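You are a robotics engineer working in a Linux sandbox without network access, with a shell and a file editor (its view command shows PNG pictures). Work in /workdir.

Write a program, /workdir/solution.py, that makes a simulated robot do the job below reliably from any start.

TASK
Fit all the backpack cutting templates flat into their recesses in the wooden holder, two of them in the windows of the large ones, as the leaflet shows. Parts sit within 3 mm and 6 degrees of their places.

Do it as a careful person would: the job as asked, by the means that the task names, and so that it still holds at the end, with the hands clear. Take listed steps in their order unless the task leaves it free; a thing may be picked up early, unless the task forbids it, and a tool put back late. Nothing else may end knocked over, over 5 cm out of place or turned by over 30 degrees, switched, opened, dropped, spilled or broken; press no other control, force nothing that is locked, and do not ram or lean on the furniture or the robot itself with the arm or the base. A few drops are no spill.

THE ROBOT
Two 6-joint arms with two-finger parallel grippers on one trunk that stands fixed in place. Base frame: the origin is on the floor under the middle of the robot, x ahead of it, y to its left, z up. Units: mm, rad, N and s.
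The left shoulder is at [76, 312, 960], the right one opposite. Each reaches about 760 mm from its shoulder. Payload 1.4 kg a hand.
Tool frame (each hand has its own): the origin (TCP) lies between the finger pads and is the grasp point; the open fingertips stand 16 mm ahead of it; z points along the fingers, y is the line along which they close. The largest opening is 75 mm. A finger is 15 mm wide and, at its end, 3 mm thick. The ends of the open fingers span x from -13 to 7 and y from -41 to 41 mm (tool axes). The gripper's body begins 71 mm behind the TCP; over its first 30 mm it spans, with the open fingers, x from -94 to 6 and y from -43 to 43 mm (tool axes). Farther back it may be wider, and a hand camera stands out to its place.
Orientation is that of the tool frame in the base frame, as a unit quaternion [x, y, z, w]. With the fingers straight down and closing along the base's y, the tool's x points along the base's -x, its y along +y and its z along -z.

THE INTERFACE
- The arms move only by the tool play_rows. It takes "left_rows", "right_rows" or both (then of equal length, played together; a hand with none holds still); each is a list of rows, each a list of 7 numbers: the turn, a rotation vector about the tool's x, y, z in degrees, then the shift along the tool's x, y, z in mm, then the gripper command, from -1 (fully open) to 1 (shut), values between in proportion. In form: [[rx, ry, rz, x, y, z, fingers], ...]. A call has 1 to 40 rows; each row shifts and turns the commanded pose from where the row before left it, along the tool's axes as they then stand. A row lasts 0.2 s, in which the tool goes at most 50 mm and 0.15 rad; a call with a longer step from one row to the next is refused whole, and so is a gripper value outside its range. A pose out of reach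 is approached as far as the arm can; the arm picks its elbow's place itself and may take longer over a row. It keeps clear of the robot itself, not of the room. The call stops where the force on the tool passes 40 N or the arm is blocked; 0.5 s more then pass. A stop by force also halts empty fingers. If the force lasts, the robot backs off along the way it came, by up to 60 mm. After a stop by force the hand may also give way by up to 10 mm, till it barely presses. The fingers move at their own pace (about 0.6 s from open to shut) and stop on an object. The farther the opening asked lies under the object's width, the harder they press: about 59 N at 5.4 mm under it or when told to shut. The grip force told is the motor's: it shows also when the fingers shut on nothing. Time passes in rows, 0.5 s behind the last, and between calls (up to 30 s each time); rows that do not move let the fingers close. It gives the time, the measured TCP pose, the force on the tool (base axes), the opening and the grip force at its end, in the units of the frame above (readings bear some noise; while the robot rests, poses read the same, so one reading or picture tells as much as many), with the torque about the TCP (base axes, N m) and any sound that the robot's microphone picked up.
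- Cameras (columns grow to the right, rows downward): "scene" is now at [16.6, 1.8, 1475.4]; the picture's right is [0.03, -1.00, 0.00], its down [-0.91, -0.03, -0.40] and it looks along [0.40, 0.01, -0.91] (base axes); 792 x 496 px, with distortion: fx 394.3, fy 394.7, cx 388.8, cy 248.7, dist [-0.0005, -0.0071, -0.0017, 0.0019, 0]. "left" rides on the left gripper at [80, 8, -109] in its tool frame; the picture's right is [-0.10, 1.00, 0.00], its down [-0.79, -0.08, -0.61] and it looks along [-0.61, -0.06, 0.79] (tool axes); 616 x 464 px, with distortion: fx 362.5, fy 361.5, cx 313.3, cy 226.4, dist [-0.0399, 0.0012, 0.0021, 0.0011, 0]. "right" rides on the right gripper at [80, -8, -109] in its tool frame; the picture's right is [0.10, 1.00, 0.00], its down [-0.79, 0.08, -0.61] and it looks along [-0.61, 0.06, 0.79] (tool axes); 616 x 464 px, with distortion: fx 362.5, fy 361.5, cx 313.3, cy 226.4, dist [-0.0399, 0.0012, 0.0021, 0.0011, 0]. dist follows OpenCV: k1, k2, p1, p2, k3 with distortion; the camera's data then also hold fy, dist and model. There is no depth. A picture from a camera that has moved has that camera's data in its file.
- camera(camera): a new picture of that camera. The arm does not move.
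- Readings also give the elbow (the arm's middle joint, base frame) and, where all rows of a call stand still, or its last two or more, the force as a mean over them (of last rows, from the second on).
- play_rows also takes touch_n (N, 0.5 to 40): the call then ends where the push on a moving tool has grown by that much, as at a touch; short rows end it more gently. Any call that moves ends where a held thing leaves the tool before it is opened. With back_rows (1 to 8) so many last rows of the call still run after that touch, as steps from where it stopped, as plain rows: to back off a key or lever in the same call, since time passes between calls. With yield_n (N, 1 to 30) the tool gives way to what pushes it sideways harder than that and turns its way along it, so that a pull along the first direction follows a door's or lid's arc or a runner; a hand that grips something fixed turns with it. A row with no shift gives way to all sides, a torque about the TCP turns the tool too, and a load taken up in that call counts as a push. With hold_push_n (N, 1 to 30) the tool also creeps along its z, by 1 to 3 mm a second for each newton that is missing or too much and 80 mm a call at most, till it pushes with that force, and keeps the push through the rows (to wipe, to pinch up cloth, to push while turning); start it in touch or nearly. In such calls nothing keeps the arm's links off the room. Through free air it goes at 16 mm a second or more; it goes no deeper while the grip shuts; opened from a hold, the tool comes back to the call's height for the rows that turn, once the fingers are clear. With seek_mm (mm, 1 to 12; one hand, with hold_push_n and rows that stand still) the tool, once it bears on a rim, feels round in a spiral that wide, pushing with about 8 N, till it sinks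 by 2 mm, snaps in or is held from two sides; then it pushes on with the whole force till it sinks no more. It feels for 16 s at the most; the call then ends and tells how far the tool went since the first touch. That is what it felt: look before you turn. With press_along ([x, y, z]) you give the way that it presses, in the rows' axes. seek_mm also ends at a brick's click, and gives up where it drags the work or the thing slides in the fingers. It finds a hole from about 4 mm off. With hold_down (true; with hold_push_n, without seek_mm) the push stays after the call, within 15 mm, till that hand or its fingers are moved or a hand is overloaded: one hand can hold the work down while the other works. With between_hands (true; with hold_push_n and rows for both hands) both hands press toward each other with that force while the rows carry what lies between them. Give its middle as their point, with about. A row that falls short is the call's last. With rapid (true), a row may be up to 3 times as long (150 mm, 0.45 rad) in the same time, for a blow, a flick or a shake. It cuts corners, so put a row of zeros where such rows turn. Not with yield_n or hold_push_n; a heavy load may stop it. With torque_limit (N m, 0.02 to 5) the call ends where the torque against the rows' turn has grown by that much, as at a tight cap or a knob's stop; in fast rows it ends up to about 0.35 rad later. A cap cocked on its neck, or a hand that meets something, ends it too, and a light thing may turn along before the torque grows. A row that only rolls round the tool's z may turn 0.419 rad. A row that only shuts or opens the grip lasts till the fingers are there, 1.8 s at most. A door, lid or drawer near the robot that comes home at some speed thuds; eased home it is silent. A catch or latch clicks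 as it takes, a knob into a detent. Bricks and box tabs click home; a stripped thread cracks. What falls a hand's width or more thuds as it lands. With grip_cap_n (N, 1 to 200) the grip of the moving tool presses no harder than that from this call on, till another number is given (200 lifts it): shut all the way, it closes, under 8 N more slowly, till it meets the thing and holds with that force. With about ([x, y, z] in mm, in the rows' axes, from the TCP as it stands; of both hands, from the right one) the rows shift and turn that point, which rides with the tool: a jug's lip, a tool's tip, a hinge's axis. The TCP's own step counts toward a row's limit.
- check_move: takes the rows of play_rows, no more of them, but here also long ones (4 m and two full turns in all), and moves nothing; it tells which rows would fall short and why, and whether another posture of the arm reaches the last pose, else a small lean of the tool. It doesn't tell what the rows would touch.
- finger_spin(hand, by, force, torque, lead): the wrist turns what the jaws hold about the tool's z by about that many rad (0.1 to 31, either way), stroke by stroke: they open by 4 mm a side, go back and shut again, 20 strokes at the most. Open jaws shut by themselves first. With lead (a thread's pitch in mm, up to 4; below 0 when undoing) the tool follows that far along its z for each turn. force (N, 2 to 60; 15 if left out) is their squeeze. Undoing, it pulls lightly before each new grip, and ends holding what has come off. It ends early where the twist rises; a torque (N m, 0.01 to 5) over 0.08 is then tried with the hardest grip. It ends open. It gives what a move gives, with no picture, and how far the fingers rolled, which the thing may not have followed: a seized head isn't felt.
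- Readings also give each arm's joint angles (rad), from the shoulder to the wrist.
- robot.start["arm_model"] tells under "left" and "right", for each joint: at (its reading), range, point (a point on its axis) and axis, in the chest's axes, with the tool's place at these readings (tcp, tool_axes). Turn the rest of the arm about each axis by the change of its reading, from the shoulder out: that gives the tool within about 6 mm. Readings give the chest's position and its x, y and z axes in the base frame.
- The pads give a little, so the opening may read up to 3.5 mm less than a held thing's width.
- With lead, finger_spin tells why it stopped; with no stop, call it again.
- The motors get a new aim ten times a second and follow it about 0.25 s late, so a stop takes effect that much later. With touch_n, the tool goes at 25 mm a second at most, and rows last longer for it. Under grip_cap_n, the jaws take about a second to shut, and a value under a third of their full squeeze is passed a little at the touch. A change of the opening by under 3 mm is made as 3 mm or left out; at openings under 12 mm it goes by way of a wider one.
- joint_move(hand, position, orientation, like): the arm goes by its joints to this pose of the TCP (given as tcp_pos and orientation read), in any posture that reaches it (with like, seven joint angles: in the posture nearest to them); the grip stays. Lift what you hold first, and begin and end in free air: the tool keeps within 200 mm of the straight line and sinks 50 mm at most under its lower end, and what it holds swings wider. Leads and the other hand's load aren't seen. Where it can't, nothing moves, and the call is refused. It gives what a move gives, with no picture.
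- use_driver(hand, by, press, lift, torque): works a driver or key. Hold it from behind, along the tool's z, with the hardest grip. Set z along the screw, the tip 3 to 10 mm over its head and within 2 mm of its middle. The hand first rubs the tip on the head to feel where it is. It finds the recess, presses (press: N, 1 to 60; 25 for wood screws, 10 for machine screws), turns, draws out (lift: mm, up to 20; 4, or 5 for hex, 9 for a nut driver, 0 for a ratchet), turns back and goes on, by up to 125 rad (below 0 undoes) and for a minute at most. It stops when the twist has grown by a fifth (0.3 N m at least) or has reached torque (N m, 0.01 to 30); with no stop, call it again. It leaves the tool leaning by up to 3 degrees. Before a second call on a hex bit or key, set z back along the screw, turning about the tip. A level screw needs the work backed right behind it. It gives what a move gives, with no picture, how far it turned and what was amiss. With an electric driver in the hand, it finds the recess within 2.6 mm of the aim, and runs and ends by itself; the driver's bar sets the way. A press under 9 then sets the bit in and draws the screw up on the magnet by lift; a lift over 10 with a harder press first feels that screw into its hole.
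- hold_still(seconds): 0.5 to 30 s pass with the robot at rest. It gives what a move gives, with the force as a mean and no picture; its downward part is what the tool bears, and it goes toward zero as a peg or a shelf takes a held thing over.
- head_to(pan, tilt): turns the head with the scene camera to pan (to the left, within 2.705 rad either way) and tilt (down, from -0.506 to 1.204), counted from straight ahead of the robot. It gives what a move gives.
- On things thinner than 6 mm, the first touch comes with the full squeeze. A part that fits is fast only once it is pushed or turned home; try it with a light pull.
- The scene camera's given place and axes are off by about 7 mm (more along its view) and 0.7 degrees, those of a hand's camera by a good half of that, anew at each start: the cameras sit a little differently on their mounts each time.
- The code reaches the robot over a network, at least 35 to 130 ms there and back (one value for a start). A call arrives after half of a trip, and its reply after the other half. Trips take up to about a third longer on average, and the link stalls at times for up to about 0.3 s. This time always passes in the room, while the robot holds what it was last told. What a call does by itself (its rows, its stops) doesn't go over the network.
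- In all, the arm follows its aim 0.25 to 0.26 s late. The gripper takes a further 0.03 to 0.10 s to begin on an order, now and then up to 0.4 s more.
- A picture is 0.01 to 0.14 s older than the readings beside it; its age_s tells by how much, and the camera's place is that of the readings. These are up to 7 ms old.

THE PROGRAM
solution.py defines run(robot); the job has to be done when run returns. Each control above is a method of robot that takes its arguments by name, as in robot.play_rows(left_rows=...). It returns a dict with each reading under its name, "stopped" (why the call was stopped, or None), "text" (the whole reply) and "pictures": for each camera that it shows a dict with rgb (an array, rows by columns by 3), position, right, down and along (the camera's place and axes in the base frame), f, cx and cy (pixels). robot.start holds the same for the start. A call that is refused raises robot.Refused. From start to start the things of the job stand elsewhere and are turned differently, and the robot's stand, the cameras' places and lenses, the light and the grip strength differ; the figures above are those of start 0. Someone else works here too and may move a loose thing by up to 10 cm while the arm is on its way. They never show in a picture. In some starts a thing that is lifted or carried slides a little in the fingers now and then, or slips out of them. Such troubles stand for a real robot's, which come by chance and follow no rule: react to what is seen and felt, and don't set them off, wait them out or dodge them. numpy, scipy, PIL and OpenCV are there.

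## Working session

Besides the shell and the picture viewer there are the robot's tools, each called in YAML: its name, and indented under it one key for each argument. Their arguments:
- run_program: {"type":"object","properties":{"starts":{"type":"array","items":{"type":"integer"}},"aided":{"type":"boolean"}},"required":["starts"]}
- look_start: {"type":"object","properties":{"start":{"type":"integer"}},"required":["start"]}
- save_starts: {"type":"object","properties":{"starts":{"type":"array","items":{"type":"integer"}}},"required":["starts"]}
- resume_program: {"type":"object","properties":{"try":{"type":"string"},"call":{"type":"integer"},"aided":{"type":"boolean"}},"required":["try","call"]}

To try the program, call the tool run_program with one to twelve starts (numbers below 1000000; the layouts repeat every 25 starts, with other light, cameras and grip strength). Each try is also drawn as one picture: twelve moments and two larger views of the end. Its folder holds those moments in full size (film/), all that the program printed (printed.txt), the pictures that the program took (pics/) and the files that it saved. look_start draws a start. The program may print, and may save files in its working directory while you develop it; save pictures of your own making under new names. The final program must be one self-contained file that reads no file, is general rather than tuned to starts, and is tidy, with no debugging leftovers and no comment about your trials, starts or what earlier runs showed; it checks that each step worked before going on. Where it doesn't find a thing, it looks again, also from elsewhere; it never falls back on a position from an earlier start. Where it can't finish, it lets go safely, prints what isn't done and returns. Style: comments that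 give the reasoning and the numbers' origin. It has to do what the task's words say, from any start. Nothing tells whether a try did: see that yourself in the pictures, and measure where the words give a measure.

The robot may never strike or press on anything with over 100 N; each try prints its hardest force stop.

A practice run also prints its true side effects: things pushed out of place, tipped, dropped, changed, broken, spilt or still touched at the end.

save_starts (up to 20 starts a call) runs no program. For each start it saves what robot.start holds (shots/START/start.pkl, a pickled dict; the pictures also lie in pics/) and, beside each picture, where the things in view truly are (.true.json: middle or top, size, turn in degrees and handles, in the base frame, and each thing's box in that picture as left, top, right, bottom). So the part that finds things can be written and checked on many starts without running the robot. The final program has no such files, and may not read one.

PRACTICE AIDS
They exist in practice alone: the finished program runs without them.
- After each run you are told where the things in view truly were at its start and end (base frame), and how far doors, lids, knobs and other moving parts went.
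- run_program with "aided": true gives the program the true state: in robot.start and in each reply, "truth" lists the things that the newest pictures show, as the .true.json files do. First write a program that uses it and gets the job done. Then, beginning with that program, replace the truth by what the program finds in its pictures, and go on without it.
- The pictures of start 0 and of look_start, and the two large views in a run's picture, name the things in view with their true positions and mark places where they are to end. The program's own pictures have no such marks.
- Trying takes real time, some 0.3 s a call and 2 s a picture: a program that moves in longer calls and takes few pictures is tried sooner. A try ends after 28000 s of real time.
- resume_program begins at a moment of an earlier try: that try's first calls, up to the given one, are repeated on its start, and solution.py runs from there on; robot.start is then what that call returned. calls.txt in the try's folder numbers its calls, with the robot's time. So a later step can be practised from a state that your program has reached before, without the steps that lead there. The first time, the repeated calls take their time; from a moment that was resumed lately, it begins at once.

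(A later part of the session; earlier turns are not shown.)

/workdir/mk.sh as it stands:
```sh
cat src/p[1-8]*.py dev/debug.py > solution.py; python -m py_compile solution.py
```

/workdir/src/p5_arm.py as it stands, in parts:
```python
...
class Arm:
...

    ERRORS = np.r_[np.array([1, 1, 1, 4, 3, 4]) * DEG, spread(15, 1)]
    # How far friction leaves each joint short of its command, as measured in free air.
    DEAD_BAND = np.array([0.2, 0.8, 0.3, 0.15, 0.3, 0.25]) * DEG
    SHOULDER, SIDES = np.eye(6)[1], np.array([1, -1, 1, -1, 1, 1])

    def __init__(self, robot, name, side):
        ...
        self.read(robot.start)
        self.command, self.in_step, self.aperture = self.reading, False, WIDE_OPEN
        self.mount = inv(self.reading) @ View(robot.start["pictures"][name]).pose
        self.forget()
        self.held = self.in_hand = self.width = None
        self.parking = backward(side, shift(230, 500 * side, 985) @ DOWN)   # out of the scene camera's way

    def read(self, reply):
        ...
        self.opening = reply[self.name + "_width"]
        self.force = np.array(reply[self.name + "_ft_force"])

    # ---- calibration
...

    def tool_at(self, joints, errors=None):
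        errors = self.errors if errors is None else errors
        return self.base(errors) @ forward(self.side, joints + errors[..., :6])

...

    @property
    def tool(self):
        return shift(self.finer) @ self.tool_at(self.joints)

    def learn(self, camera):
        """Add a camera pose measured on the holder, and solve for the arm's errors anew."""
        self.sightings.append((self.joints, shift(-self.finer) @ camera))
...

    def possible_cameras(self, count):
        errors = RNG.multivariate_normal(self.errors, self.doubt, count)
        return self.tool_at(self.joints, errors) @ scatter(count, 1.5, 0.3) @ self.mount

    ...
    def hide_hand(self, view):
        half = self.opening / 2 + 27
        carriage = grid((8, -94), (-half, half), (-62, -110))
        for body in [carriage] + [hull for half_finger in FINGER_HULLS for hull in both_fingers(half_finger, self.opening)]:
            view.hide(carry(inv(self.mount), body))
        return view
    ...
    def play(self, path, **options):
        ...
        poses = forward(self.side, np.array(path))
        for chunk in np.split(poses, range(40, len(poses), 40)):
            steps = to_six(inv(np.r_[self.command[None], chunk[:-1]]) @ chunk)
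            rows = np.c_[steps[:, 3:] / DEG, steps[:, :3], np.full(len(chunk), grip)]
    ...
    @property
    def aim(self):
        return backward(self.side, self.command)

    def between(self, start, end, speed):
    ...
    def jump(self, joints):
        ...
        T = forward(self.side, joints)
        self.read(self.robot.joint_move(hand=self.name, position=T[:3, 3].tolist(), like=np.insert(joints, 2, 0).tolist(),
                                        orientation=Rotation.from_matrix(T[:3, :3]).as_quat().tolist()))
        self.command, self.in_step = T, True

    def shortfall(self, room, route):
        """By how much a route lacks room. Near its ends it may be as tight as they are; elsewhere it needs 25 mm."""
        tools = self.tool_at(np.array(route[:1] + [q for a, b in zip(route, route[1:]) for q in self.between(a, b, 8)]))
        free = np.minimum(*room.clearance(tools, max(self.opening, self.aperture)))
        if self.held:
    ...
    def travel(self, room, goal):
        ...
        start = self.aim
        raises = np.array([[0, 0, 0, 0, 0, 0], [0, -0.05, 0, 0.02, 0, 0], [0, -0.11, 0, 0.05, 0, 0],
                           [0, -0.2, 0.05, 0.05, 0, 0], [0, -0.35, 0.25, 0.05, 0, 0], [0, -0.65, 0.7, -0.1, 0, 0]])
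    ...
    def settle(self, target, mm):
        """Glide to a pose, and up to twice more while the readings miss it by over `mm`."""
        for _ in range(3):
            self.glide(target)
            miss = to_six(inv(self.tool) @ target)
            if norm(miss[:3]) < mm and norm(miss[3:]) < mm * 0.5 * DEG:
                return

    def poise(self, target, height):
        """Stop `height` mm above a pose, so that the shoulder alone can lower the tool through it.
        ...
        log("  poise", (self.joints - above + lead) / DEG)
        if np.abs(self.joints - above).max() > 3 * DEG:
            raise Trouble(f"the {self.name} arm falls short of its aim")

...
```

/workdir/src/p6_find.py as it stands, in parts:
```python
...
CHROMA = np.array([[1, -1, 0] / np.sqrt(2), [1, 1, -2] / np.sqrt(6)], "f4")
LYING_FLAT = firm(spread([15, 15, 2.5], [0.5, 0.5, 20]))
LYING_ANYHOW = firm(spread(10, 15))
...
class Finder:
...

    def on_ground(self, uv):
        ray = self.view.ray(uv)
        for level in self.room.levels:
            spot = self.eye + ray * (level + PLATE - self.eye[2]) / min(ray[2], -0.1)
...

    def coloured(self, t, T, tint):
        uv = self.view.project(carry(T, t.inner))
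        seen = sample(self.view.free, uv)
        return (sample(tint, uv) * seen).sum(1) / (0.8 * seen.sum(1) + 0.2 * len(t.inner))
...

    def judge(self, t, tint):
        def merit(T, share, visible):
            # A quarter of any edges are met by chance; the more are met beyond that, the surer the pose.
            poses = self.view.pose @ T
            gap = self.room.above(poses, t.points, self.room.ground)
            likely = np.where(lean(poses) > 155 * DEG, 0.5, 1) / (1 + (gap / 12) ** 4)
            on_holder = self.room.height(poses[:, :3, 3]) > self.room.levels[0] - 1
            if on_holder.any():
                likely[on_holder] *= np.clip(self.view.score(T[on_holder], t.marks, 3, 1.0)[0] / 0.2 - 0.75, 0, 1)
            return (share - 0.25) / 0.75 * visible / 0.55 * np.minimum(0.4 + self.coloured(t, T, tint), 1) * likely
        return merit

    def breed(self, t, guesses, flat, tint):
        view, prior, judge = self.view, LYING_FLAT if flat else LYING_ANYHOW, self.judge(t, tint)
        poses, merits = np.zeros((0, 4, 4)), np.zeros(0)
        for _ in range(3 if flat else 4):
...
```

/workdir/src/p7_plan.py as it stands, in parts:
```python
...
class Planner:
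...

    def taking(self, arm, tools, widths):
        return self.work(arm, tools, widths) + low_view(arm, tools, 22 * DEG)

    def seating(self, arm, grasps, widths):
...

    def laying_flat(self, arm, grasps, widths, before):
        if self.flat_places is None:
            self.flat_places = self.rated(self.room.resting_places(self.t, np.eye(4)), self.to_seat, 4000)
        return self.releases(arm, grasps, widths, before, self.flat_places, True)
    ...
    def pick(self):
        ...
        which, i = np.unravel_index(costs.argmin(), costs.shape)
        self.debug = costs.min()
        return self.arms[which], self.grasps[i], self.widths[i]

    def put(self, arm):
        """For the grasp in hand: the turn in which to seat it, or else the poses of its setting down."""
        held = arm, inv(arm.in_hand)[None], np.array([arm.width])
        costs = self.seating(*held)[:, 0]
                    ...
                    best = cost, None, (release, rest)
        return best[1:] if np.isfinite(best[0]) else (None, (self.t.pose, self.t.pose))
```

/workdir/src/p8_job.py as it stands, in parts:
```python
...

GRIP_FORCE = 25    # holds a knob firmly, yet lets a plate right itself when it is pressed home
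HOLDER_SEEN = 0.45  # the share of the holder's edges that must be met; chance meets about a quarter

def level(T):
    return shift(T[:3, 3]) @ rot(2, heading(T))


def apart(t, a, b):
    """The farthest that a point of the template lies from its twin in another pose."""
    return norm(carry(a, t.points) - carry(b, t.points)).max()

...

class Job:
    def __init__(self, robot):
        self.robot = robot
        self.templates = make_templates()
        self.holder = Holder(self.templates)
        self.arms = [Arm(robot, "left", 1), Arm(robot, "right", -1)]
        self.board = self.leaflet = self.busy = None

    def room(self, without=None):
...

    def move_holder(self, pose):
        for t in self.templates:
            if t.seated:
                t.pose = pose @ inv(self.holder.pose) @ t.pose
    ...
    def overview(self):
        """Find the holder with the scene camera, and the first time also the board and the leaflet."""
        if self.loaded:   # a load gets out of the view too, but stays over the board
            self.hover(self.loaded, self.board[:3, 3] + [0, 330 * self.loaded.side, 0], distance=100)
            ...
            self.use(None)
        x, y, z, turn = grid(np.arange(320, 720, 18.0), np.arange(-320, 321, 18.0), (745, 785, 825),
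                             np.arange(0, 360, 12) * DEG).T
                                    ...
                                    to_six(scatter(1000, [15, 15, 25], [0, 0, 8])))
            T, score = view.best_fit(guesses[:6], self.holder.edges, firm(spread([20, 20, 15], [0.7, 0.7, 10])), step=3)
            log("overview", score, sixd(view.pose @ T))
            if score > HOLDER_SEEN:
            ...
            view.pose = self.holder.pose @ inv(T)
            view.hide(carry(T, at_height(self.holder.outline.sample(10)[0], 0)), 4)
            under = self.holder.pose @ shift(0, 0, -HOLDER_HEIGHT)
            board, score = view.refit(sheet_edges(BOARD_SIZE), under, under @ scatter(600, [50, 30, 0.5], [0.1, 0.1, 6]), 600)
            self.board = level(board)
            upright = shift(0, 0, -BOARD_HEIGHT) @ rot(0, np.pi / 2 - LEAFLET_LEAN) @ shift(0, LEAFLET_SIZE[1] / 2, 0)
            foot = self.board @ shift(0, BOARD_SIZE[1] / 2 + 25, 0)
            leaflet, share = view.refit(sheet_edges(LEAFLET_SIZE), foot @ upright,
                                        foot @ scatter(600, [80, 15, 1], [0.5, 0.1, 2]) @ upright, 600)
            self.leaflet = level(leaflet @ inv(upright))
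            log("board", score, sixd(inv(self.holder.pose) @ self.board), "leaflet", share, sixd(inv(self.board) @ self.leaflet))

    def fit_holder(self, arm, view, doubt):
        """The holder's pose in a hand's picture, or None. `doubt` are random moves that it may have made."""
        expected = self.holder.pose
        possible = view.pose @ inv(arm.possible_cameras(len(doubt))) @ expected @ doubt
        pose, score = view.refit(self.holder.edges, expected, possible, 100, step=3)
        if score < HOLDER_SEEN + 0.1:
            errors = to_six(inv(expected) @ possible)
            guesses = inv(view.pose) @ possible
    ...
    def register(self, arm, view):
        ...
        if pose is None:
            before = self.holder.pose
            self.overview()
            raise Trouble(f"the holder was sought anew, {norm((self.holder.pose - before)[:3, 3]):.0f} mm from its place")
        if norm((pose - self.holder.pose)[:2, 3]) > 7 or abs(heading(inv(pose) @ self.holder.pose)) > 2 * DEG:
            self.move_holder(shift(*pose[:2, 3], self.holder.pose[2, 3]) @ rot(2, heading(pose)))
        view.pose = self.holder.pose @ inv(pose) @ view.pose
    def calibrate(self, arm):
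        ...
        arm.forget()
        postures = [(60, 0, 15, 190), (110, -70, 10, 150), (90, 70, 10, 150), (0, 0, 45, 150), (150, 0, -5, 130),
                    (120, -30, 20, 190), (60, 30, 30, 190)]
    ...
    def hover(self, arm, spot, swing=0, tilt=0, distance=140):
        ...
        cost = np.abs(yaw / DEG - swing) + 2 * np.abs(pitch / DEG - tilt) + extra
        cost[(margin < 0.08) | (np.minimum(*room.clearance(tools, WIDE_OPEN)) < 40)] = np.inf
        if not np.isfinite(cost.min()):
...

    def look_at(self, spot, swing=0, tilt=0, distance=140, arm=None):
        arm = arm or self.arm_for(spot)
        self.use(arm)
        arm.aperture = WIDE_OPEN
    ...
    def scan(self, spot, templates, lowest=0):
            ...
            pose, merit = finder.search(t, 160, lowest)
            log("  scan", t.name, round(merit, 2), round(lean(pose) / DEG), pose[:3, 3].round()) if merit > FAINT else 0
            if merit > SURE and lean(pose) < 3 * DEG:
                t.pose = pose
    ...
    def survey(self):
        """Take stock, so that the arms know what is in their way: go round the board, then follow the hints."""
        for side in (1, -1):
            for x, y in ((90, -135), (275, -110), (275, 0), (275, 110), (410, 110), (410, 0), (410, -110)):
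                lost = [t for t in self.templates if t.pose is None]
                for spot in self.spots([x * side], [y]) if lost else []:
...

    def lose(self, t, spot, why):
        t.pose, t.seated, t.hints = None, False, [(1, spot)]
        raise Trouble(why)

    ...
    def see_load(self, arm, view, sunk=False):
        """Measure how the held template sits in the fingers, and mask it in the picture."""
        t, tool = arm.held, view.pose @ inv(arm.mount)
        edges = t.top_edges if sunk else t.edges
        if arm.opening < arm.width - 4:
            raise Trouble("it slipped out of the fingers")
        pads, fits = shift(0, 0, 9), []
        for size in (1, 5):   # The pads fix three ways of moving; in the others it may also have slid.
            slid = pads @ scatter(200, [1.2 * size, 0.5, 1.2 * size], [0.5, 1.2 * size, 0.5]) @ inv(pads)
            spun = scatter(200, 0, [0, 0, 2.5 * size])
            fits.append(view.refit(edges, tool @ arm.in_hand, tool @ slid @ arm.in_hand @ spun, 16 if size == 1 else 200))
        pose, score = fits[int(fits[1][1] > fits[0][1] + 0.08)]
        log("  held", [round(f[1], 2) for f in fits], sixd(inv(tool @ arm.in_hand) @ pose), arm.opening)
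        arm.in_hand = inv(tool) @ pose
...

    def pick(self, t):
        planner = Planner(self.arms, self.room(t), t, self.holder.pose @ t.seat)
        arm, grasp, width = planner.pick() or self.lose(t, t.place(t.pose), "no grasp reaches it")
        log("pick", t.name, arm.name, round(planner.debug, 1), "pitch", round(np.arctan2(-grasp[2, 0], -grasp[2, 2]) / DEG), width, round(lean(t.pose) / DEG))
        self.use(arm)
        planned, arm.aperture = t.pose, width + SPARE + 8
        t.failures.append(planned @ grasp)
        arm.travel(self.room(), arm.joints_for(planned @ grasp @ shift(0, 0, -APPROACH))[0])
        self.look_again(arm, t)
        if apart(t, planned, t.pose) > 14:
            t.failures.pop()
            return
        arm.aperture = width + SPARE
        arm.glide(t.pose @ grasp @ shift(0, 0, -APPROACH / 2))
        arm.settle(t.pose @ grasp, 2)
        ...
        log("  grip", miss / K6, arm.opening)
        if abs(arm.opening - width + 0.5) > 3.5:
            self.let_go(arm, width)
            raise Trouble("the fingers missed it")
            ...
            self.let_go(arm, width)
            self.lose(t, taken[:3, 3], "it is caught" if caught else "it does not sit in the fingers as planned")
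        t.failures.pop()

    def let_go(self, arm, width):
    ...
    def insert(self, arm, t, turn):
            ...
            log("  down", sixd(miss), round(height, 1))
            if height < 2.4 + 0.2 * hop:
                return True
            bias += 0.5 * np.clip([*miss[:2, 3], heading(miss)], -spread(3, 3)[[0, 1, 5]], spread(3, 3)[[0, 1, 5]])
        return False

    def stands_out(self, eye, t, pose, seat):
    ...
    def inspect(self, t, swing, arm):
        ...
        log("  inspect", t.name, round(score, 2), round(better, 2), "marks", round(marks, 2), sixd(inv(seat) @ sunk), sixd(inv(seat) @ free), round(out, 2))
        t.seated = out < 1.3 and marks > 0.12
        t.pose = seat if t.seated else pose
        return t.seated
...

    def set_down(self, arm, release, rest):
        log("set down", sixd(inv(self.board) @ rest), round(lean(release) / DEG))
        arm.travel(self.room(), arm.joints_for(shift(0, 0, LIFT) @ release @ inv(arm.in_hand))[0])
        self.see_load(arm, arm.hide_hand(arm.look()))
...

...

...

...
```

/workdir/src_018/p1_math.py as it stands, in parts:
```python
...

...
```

```bash
cd /workdir; cp -r src src_024; python - <<'E'
import re
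def edit(path, *pairs):
    s = open(path).read()
    for a, b in pairs:
        assert s.count(a) == 1, (path, a, s.count(a))
        s = s.replace(a, b)
    open(path, 'w').write(s)

edit('src/p1_math.py',
('''"""Fit the eleven backpack templates into the wooden holder, in the order of the leaflet.

Lengths''', '''"""Fit the eleven backpack templates into the wooden holder, in the order of the leaflet.

A recess leaves 0.7 mm of play, while the arms' readings are off by millimetres and degrees. So
all that must be exact is done by sight, by fitting models of the things to the edges in a picture:

1. The scene camera finds the holder, which is then the reference for everything else.
2. Each arm learns its own errors from pictures of the holder.
3. The hand cameras find the templates. Each is looked at again just before it is taken.
4. A template that lies toppled, or that no one grasp can bring home, is set down on the way.
5. Load and recess are measured in the same picture, and the load is lowered till it is seen sunk.
6. Each template is checked from two sides after letting go, and once more at the end.

Lengths'''),
('''def rot(axis, angle):
''', '''def rot(axis, angle):
    """A turn about x, y or z (axis 0, 1 or 2)."""
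'''),
('''def shift(*p):
''', '''def shift(*p):
    """A shift, given as one vector or as x, y and z."""
'''),
('''def carry(T, points):
''', '''def carry(T, points):
    """Where points lie that are given in the frame T."""
'''),
('''def heading(T):
''', '''def heading(T):
    """A pose's turn about the vertical."""
'''),
('''def spread(mm, degrees):
''', '''def level(T):
    """The pose with its lean taken out."""
    return shift(T[:3, 3]) @ rot(2, heading(T))


def spread(mm, degrees):
'''),
('''def grid(*axes):
    return np''', '''def firm(deviations):
    """The inverse covariance of independent errors."""
    return np.diag(np.asarray(deviations, float) ** -2)


def scatter(count, mm, degrees):
    """Random small moves with these standard deviations."""
    return to_pose(RNG.normal(size=(count, 6)) * spread(np.array(mm), np.array(degrees)))


def grid(*axes):
    """All combinations of the values, one to a row."""
    return np'''),
('''def forward(side, q):
''', '''def forward(side, q):
    """The tool's pose at joint angles."""
'''),
)

edit('src/p2_shapes.py',
('''        Template("handle", BLACK, [(-26, -11, 2), (26, -11, 2), (36, 0, 2), (26, 11, 2), (-26, 11, 2),
                                          (-36, 0, 2)], (0, 0), (110, -58), turns=2),
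''', '''        Template("handle", BLACK, handle, (0, 0), (110, -58), turns=2),
'''),
('''    front = Template("front panel"''', '''    handle = [(-26, -11, 2), (26, -11, 2), (36, 0, 2), (26, 11, 2), (-26, 11, 2), (-36, 0, 2)]
    front = Template("front panel"'''),
('''    """One template. Its frame lies on its underside, with z along the knob."""
''', '''    """One template. Its frame lies on its underside, with z along the knob.

    `corners`, `knob` and `window` are given about a point that belongs at `slot` in the holder.
    It fits there in so many `turns`. `host` is the panel in whose window it goes.
    """
'''),
('''        xy = grid(*[np.arange(-80, 80, 3.0) + 1.5] * 2)
''', '''        # Points on the face (3 mm apart), within the plate (about 90, to test its colour), and on the edges.
        xy = grid(*[np.arange(-80, 80, 3.0) + 1.5] * 2)
'''),
('''    def place(self, pose):
''', '''    def place(self, pose):
        """Where the middle of its plate is at a pose."""
'''),
('''        sight = unit(eye[:, None] - points)
''', '''        # Leave out what the knob hides of the plate and, seen from below, what the plate hides of the knob.
        sight = unit(eye[:, None] - points)
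'''),
('''def tangents(normal):
''', '''def tangents(normal):
    """Level directions along an outline, from its normals."""
'''),
('''def finger_edges(opening):
''', '''def finger_edges(opening):
    """The edge model of both fingers, with a point about every 2 mm."""
'''),
)

edit('src/p3_vision.py',
('''def firm(deviations):
    return np.diag(np.asarray(deviations, float) ** -2)


def scatter(count, mm, degrees):
    """Random small moves."""
    return to_pose(RNG.normal(size=(count, 6)) * spread(np.array(mm), np.array(degrees)))


''', ''),
('''    def pixels(self, world_points):
''', '''    def pixels(self, world_points):
        """Pixels of points in the world."""
'''),
('''    def seek_edges(self, uv, across, kinds, reach):
''', '''    def seek_edges(self, uv, across, kinds, reach):
        """Search across each edge point: the offset in pixels of the best edge of its kind, and how clear it is."""
'''),
('''        return offset, np.clip((b - 0.015)''', '''        # Up to 1.5 % of contrast may be the camera's grain; from 6.5 % on an edge is beyond doubt.
        return offset, np.clip((b - 0.015)'''),
('''        hits = weights * clear * np.exp(-0.5 * (offset / tolerance) ** 2)
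''', '''        hits = weights * clear * np.exp(-0.5 * (offset / tolerance) ** 2)
        # Hidden edges count a little against it, so that a model can't score by hiding.
'''),
('''            for _ in range(3):
                miss =''', '''            for _ in range(3):   # least squares, in which points that caught a wrong edge lose their weight
                miss ='''),
('''        T, score = self.best_fit(camera @ np.r_[expected[None], possible[:count]], edges, prior, camera @ expected, step)
''', '''        guesses = camera @ np.r_[expected[None], possible[:count]]
        T, score = self.best_fit(guesses, edges, prior, camera @ expected, step)
'''),
('''    # The mounts scatter by 2 mm sideways, 4 mm along the view and 0.2 degrees.
''', '''    # A mount is off by about 2 mm sideways, 4 mm along the view and 0.2 degrees; three times that is searched.
'''),
)

edit('src/p4_room.py',
('''# The gripper's body, the camera, and the wrist's motors.
''', '''# Boxes round the gripper's body (as the robot's description gives it), the camera, and the wrist's motors.
'''),
('''        xy = grid(np.arange(-450, 451, 10.0), np.arange(-140, 141, 10.0))
''', '''        # Points on bare board and table, for the white balance.
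        xy = grid(np.arange(-450, 451, 10.0), np.arange(-140, 141, 10.0))
'''),
('''    def local(self, pose):
''', '''    def local(self, pose):
        """The map's cells in a level frame."""
'''),
('''    def above(self, poses, cloud, heights):
''', '''    def above(self, poses, cloud, heights):
        """For each pose, the least height of a body's points above a map."""
'''),
)

edit('src/p5_arm.py',
('''    ERRORS = np.r_''', '''    # Likely sizes of the errors: the wrist's three make up the tool's 2 to 6 degrees, and the shift is
    # that of the scene camera, by which the world is laid out.
    ERRORS = np.r_'''),
('''    SHOULDER, SIDES = np.eye(6)[1], np.array([1, -1, 1, -1, 1, 1])
''', '''    SHOULDER = np.eye(6)[1]                  # the joint that lifts and lowers the whole arm
    SIDES = np.array([1, -1, 1, -1, 1, 1])   # the way in which each joint goes last before a lowering
'''),
('''        self.command, self.in_step, self.aperture = self.reading, False, WIDE_OPEN
''', '''        # Rows are steps from the commanded pose, so it is kept here; `in_step` says that it is known exactly.
        self.command, self.in_step, self.aperture = self.reading, False, WIDE_OPEN
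'''),
('''        self.held = self.in_hand = self.width = None
''', '''        self.held = self.in_hand = self.width = None   # the load, its pose in the tool frame, its width
'''),
('''    def tool_at(self, joints, errors=None):
''', '''    def tool_at(self, joints, errors=None):
        """The tool's true pose at joint readings."""
'''),
('''    def possible_cameras(self, count):
''', '''    def possible_cameras(self, count):
        """Samples of where the camera may be now, given what is still unknown of the arm."""
'''),
('''        half = self.opening / 2 + 27
        carriage = grid((8, -94), (-half, half), (-62, -110))
        for body in [carriage] + [hull for half_finger in FINGER_HULLS for hull in both_fingers(half_finger, self.opening)]:
''', '''        """Mask the fingers, and the carriage that they ride on."""
        half = self.opening / 2 + 27
        fingers = [hull for part in FINGER_HULLS for hull in both_fingers(part, self.opening)]
        for body in fingers + [grid((8, -94), (-half, half), (-62, -110))]:
'''),
('''        for chunk in np.split(poses, range(40, len(poses), 40)):
''', '''        for chunk in np.split(poses, range(40, len(poses), 40)):   # a call takes 40 rows at most
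'''),
('''    def aim(self):
''', '''    def aim(self):
        """The commanded joint angles."""
'''),
('''        self.read(self.robot.joint_move(hand=self.name, position=T[:3, 3].tolist(), like=np.insert(joints, 2, 0).tolist(),
                                        orientation=Rotation.from_matrix(T[:3, :3]).as_quat().tolist()))
''', '''        self.read(self.robot.joint_move(hand=self.name, position=T[:3, 3].tolist(),
                                        orientation=Rotation.from_matrix(T[:3, :3]).as_quat().tolist(),
                                        like=np.insert(joints, 2, 0).tolist()))
'''),
('''        """By how much a route lacks room. Near its ends it may be as tight as they are; elsewhere it needs 25 mm."""
        tools = self.tool_at(np.array(route[:1] + [q for a, b in zip(route, route[1:]) for q in self.between(a, b, 8)]))
''', '''        """By how much a route lacks room: it needs 25 mm, but near its ends it may be as tight as they are."""
        path = route[:1] + [q for a, b in zip(route, route[1:]) for q in self.between(a, b, 8)]
        tools = self.tool_at(np.array(path))
'''),
('''        raises = np.array([[0, 0, 0, 0, 0, 0]''', '''        # Changes of the joints that raise the hand by about 0, 2, 4, 7, 10 and 15 cm.
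        raises = np.array([[0, 0, 0, 0, 0, 0]'''),
('''        if np.abs(self.joints - above).max() > 3 * DEG:
''', '''        if np.abs(self.joints - above).max() > 3 * DEG:   # far more than friction explains
'''),
)

edit('src/p6_find.py',
('''LYING_FLAT = firm(''', '''# How far a fit may move from its guess.
LYING_FLAT = firm('''),
('''    def on_ground(self, uv):
''', '''    def on_ground(self, uv):
        """The point, at a plate's height over holder, board or table, that a pixel shows."""
'''),
('''    def coloured(self, t, T, tint):
''', '''    def coloured(self, t, T, tint):
        """The share of the plate that has its colour, for poses in the camera's frame."""
'''),
('''    def judge(self, t, tint):
        def merit(T, share, visible):
            # A quarter of any edges are met by chance; the more are met beyond that, the surer the pose.
            poses = self.view.pose @ T
''', '''    def judge(self, t, tint):
        """A function that rates poses by edges, colour and plausibility; about 1 is a perfect match."""
        def merit(T, share, visible):
            # A template rests on the ground and can't stand on its knob. On the holder it must show
            # stitching and knob, since its empty recess has the same outline.
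            poses = self.view.pose @ T
'''),
('''            return (share - 0.25) / 0.75''', '''            # A quarter of any edges are met by chance, and a view from above shows 55 % of the model.
            return (share - 0.25) / 0.75'''),
('''    def breed(self, t, guesses, flat, tint):
''', '''    def breed(self, t, guesses, flat, tint):
        """Fit the guesses, keep the best that differ, vary them and repeat: the best pose and its merit."""
'''),
)

edit('src/p7_plan.py',
('''        self.debug = costs.min()
''', '''        log("  cost", round(costs.min(), 1))
'''),
('''    def taking(self, arm, tools, widths):
''', '''    def taking(self, arm, tools, widths):
        """Costs of closing the fingers at tool poses, with a view of the template to check it by."""
'''),
('''    def laying_flat(self, arm, grasps, widths, before):
''', '''    def laying_flat(self, arm, grasps, widths, before):
        """The best releases that leave the template flat, where either arm can take it on to its seat."""
'''),
('''        return best[1:] if np.isfinite(best[0]) else (None, (self.t.pose, self.t.pose))
''', '''        return best[1:] if np.isfinite(best[0]) else (None, (self.t.pose, self.t.pose))   # else back where it was
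'''),
)

edit('src/p8_job.py',
('''def level(T):
    return shift(T[:3, 3]) @ rot(2, heading(T))


''', ''),
('''GRIP_FORCE = 25    # holds''', '''GRIP_FORCE = 25     # holds'''),
('''class Job:
''', '''class Job:
    """What is known of the work place, and the steps of the job."""

'''),
('''        self.board = self.leaflet = self.busy = None
''', '''        self.board = self.leaflet = None
        self.busy = None   # the arm that is not parked
'''),
('''        x, y, z, turn = grid(np.arange(320, 720''', '''        # Anywhere that both arms can work on a table, and turned any way.
        x, y, z, turn = grid(np.arange(320, 720'''),
('''        """Find the holder with the scene camera, and the first time also the board and the leaflet."""
''', '''        """Find the holder with the scene camera, looking ahead and if need be to either side."""
'''),
('''            T, score = view.best_fit(guesses[:6], self.holder.edges, firm(spread([20, 20, 15], [0.7, 0.7, 10])), step=3)
''', '''            prior = firm(spread([20, 20, 15], [0.7, 0.7, 10]))   # it lies level, to within the camera's error
            T, score = view.best_fit(guesses[:6], self.holder.edges, prior, step=3)
'''),
('''            view.hide(carry(T, at_height(self.holder.outline.sample(10)[0], 0)), 4)
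            under = self.holder.pose @ shift(0, 0, -HOLDER_HEIGHT)
            board, score = view.refit(sheet_edges(BOARD_SIZE), under, under @ scatter(600, [50, 30, 0.5], [0.1, 0.1, 6]), 600)
            self.board = level(board)
            upright = shift(0, 0, -BOARD_HEIGHT) @ rot(0, np.pi / 2 - LEAFLET_LEAN) @ shift(0, LEAFLET_SIZE[1] / 2, 0)
            foot = self.board @ shift(0, BOARD_SIZE[1] / 2 + 25, 0)
            leaflet, share = view.refit(sheet_edges(LEAFLET_SIZE), foot @ upright,
                                        foot @ scatter(600, [80, 15, 1], [0.5, 0.1, 2]) @ upright, 600)
            self.leaflet = level(leaflet @ inv(upright))
            log("board", score, sixd(inv(self.holder.pose) @ self.board), "leaflet", share, sixd(inv(self.board) @ self.leaflet))
''', '''            view.hide(carry(T, at_height(self.holder.outline.sample(10)[0], 0)), 4)
            self.find_surroundings(view)

    def find_surroundings(self, view):
        """Find the board that the holder lies on, and the leaflet that stands behind the board."""
        under = self.holder.pose @ shift(0, 0, -HOLDER_HEIGHT)
        possible = under @ scatter(600, [50, 30, 0.5], [0.1, 0.1, 6])
        board = level(view.refit(sheet_edges(BOARD_SIZE), under, possible, 600)[0])
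        upright = shift(0, 0, -BOARD_HEIGHT) @ rot(0, np.pi / 2 - LEAFLET_LEAN) @ shift(0, LEAFLET_SIZE[1] / 2, 0)
        foot = board @ shift(0, BOARD_SIZE[1] / 2 + 25, 0)
        possible = foot @ scatter(600, [80, 15, 1], [0.5, 0.1, 2]) @ upright
        leaflet = view.refit(sheet_edges(LEAFLET_SIZE), foot @ upright, possible, 600)[0]
        self.board, self.leaflet = board, level(leaflet @ inv(upright))
        log("board", sixd(inv(self.holder.pose) @ self.board), "leaflet", sixd(inv(self.board) @ self.leaflet))
'''),
('''    def move_holder(self, pose):
''', '''    def move_holder(self, pose):
        """Note a new pose of the holder; what is seated goes with it."""
'''),
('''        if score < HOLDER_SEEN + 0.1:
''', '''        if score < HOLDER_SEEN + 0.1:   # a doubtful fit: search all that is possible, by its light and dark too
'''),
('''            before = self.holder.pose
            self.overview()
            raise Trouble(f"the holder was sought anew, {norm((self.holder.pose - before)[:3, 3]):.0f} mm from its place")
''', '''            self.overview()
            raise Trouble("the holder was not seen where it had been, and was sought anew")
        # A calibrated arm errs by less than 7 mm and 2 degrees, so a larger miss is the holder's own.
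'''),
('''        postures = [(60, 0''', '''        # Each posture: mm beside the holder's middle, swing, tilt, distance. Five good pictures are enough.
        postures = [(60, 0'''),
('''        cost[(margin < 0.08)''', '''        # The hand stays 40 mm over all that is known, since a template not yet found may stand there.
        cost[(margin < 0.08)'''),
('''    def look_at(self, spot, swing=0, tilt=0, distance=140, arm=None):
''', '''    def look_at(self, spot, swing=0, tilt=0, distance=140, arm=None):
        """A picture of a spot, taken with an empty, open hand."""
'''),
('''            log("  scan", t.name, round(merit, 2), round(lean(pose) / DEG), pose[:3, 3].round()) if merit > FAINT else 0
''', '''            log("  scan", t.name, round(merit, 2), pose is not None and (round(lean(pose) / DEG), pose[:3, 3].round()))
'''),
('''        for side in (1, -1):
            for x, y in ((90, -135)''', '''        for side in (1, -1):
            # Spots about 110 mm apart, before and beside the holder, so that the pictures overlap by half.
            for x, y in ((90, -135)'''),
('''    def lose(self, t, spot, why):
''', '''    def lose(self, t, spot, why):
        """Give up the template's pose, so that it is sought again, first at this spot."""
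'''),
('''        """Measure how the held template sits in the fingers, and mask it in the picture."""
''', '''        """Measure how the held template sits in the fingers, and mask it in the picture. Gives the fit's score."""
'''),
('''        if arm.opening < arm.width - 4:
            raise Trouble("it slipped out of the fingers")
        pads, fits = shift(0, 0, 9), []
        for size in (1, 5):   # The pads fix three ways of moving; in the others it may also have slid.
''', '''        if arm.lost_load:
            raise Trouble("it slipped out of the fingers")
        pads, fits = shift(0, 0, 9), []
        # The pads fix three ways of moving; in the others it may have slid a little, or five times as far.
        for size, guesses in ((1, 16), (5, 200)):
'''),
('''tool @ slid @ arm.in_hand @ spun, 16 if size == 1 else 200))
        pose, score = fits[int(fits[1][1] > fits[0][1] + 0.08)]
''', '''tool @ slid @ arm.in_hand @ spun, guesses))
        pose, score = fits[int(fits[1][1] > fits[0][1] + 0.08)]   # the freer fit must be clearly better
'''),
('''    def pick(self, t):
        planner = Planner(self.arms, self.room(t), t, self.holder.pose @ t.seat)
        arm, grasp, width = planner.pick() or self.lose(t, t.place(t.pose), "no grasp reaches it")
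        log("pick", t.name, arm.name, round(planner.debug, 1), "pitch",''', '''    def pick(self, t):
        """Go to the template, check that it still lies there, and take it."""
        plan = Planner(self.arms, self.room(t), t, self.holder.pose @ t.seat).pick()
        if not plan:
            self.lose(t, t.place(t.pose), "no grasp reaches it")
        arm, grasp, width = plan
        log("pick", t.name, arm.name, 0, "pitch",'''),
('''        t.failures.append(planned @ grasp)
''', '''        t.failures.append(planned @ grasp)   # it counts as failed till it has worked
'''),
('''        if apart(t, planned, t.pose) > 14:
            t.failures.pop()
            return
        arm.aperture = width + SPARE
''', '''        if apart(t, planned, t.pose) < 14:   # beyond the arms' errors it has been moved, and needs a new plan
            self.take(arm, t, grasp, width)
        t.failures.pop()

    def take(self, arm, t, grasp, width):
        """Close the fingers on the template and lift it; the opening and a picture tell that it is held."""
        arm.aperture = width + SPARE
'''),
('''        if abs(arm.opening - width + 0.5) > 3.5:
''', '''        if abs(arm.opening - width + 0.5) > 3.5:   # the pads give by about 0.5 mm at this force
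'''),
('''"it does not sit in the fingers as planned")
        t.failures.pop()
''', '''"it does not sit in the fingers as planned")
'''),
('''            if height < 2.4 + 0.2 * hop:
                return True
            bias += 0.5 * np.clip([*miss[:2, 3], heading(miss)], -spread(3, 3)[[0, 1, 5]], spread(3, 3)[[0, 1, 5]])
''', '''            if height < 2.4 + 0.2 * hop:
                return True
            most = np.array([3, 3, 3 * DEG])
            bias += 0.5 * np.clip([*miss[:2, 3], heading(miss)], -most, most)
'''),
('''        t.seated = out < 1.3 and marks > 0.12
''', '''        # A flush rim seems out by under 1 mm, a raised one by 2 mm or more; an empty recess shows no marks.
        t.seated = out < 1.3 and marks > 0.12
'''),
('''    def set_down(self, arm, release, rest):
''', '''    def set_down(self, arm, release, rest):
        """Let the load go in the pose `release`, from which it settles into `rest`."""
'''),
('''    def put(self, arm):
        t = arm.held
''', '''    def put_back(self, arm):
        self.set_down(arm, arm.held.pose, arm.held.pose)

    def put_below(self, arm):
        """The last resort: lower the load onto whatever is under it."""
        room, pose = self.room(), arm.tool @ arm.in_hand
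        arm.held.pose = shift(0, 0, -room.above(pose, arm.held.points, room.near)) @ pose
        arm.glide(arm.held.pose @ inv(arm.in_hand), 5)
        self.let_go(arm, arm.width)

    def put(self, arm):
        """Seat the load and check it, or set it down where it can be taken better."""
        t = arm.held
'''),
('''            if arm.held and arm.opening < arm.width - 4:
''', '''            if arm.held and arm.lost_load:
'''),
('''                arm.play(arm.between(arm.aim, arm.joints + [0, -0.07, 0, 0.04, 0, 0], 8))
''', '''                arm.play(arm.between(arm.aim, arm.joints + [0, -0.07, 0, 0.04, 0, 0], 8))   # about 25 mm up
'''),
('''            log(traceback.format_exc()) if not isinstance(trouble, Trouble) else 0
''', '''            log("" if isinstance(trouble, Trouble) else traceback.format_exc())
'''),
('''    def advance(self, t):
''', '''    def advance(self, t):
        """The next step for a template, by what is known of it now."""
'''),
('''        for _ in range(3):
            if self.loaded:
                taken_from = self.loaded.held.pose
                self.attempt("putting back", self.set_down, self.loaded, taken_from, taken_from)

    def prepare(self):
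''', '''        for way in (self.put_back, self.put_back, self.put_below):
            if self.loaded:
                self.attempt("putting back", way, self.loaded)

    def prepare(self):
        """Find the holder and calibrate both arms on it, which counts only if it has stayed in place."""
'''),
('''    def run(self):
        if all''', '''    def run(self):
        """Fit each template, check them all again, and go over what has not held, twice at most."""
        if all'''),
)
edit('src/p5_arm.py',
('''        self.force = np.array(reply[self.name + "_ft_force"])
''', '''
    @property
    def lost_load(self):
        """Whether the fingers have closed farther than the pads can give, which is 3.5 mm."""
        return self.opening < self.width - 4
'''))
E
grep -n "\.force" src/*.py dev/debug.py
cat > fin.py <<'E'
"""Build the final solution.py from src/: drop the log(...) statements and even out the blank lines."""
import ast, glob, re
text = "\n\n\n".join(open(p).read().strip("\n") for p in sorted(glob.glob("src/p[1-8]*.py"))) + "\n"
drop = set()
for n in ast.walk(ast.parse(text)):
    if isinstance(n, ast.Expr) and isinstance(n.value, ast.Call) and getattr(n.value.func, "id", "") == "log":
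        drop |= set(range(n.lineno, n.end_lineno + 1))
text = "".join(l for i, l in enumerate(text.splitlines(True), 1) if i not in drop)
compile(text, "solution.py", "exec")
open("solution.py", "w").write(text)
print(len(text.splitlines()), "lines;", len(drop), "dropped")
for i, l in enumerate(text.splitlines(), 1):
    if len(l) > 120 or re.search(r"\blog\(|sixd|K6|debug|traceback|\s$", l.replace("np.log(", "")): print(i, len(l), l)
E
python fin.py; python -m pyflakes solution.py 2>&1 | head; python -m pycodestyle --max-line-length=120 solution.py 2>&1 | head
```

```text
1821 lines; 24 dropped
python3.13: No module named pyflakes
python3.13: No module named pycodestyle
```

```bash
cd /workdir; export OMP_NUM_THREADS=1 OPENBLAS_NUM_THREADS=1; python - <<'E'
import ast, re, collections, builtins
src=open('solution.py').read(); tree=ast.parse(src)
words=collections.Counter(n.id for n in ast.walk(tree) if isinstance(n,ast.Name) and isinstance(n.ctx,ast.Load))
attrs=collections.Counter(n.attr for n in ast.walk(tree) if isinstance(n,ast.Attribute) and isinstance(n.ctx,ast.Load))
for n in ast.walk(tree):
    if isinstance(n,(ast.FunctionDef,ast.ClassDef)) and not words[n.name] and not attrs[n.name] and n.name!='__init__': print('unused def',n.name)
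    if isinstance(n,ast.Attribute) and isinstance(n.ctx,ast.Store) and not attrs[n.attr]: print('unused attr',n.attr,n.lineno)
top=set(dir(builtins))
for n in tree.body:
    if isinstance(n,ast.Assign):
        for m in ast.walk(n):
            if isinstance(m,ast.Name) and isinstance(m.ctx,ast.Store):
                top.add(m.id)
                if not words[m.id]: print('unused global',m.id)
    elif isinstance(n,(ast.FunctionDef,ast.ClassDef)): top.add(n.name)
    elif isinstance(n,(ast.Import,ast.ImportFrom)): top|={a.asname or a.name for a in n.names}
funcs=[f for n in tree.body for f in ([n] if isinstance(n,ast.FunctionDef) else [m for m in n.body if isinstance(m,ast.FunctionDef)] if isinstance(n,ast.ClassDef) else [])]
for f in funcs:
    st={m.id for m in ast.walk(f) if isinstance(m,ast.Name) and isinstance(m.ctx,ast.Store)}|{a.arg for a in ast.walk(f) if isinstance(a,ast.arg)}|{m.name for m in ast.walk(f) if isinstance(m,(ast.FunctionDef,ast.ExceptHandler)) and m is not f}
    ld={m.id for m in ast.walk(f) if isinstance(m,ast.Name) and isinstance(m.ctx,ast.Load)}
    if st-ld-{'_','self'}: print('unused local',f.name,st-ld-{'_','self'})
    if ld-st-top: print('undefined',f.name,ld-st-top)
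exec(src)
q=backward(1,shift(470,150,830)@DOWN)
for r in ([0, -0.05, 0, 0.02, 0, 0], [0, -0.11, 0, 0.05, 0, 0],[0, -0.2, 0.05, 0.05, 0, 0], [0, -0.35, 0.25, 0.05, 0, 0], [0, -0.65, 0.7, -0.1, 0, 0],[0, -0.07, 0, 0.04, 0, 0]):
    print(r,(forward(1,q+np.array(r))-forward(1,q))[:3,3].round())
E
grep -n -i "start\|trial\|\brun\b\|runs\|tried\|earlier" solution.py | grep "#\|\"\"\""
```

```text
unused local sheet_edges {'step'}
unused local finger_edges {'step'}
unused local best_fit {'visible'}
unused local seat_in {'score'}
[0, -0.05, 0, 0.02, 0, 0] [ 1. -0. 22.]
[0, -0.11, 0, 0.05, 0, 0] [-0.  0. 48.]
[0, -0.2, 0.05, 0.05, 0, 0] [-7.  2. 73.]
[0, -0.35, 0.25, 0.05, 0, 0] [-49.  16.  86.]
[0, -0.65, 0.7, -0.1, 0, 0] [-123.   41.   81.]
[0, -0.07, 0, 0.04, 0, 0] [-2.  1. 31.]
124:# Link lengths and joint ranges are those of robot.start["arm_model"]. The third reading of each
549:        # A step counts only if it runs the model's way: `grain` holds its doubled angle.
891:        """Joint angles from after `start` to `end`, so that a row stays under `speed` mm and 0.12 rad."""
938:        """A short straight move in which each joint is led by its dead band from the start."""
1039:            # Board and table are as white and as black, but only a thing has edges that run all ways.
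1136:APPROACH, LIFT = 40.0, 32.0   # straight runs to a grasp and up from it; the lift clears other knobs
```

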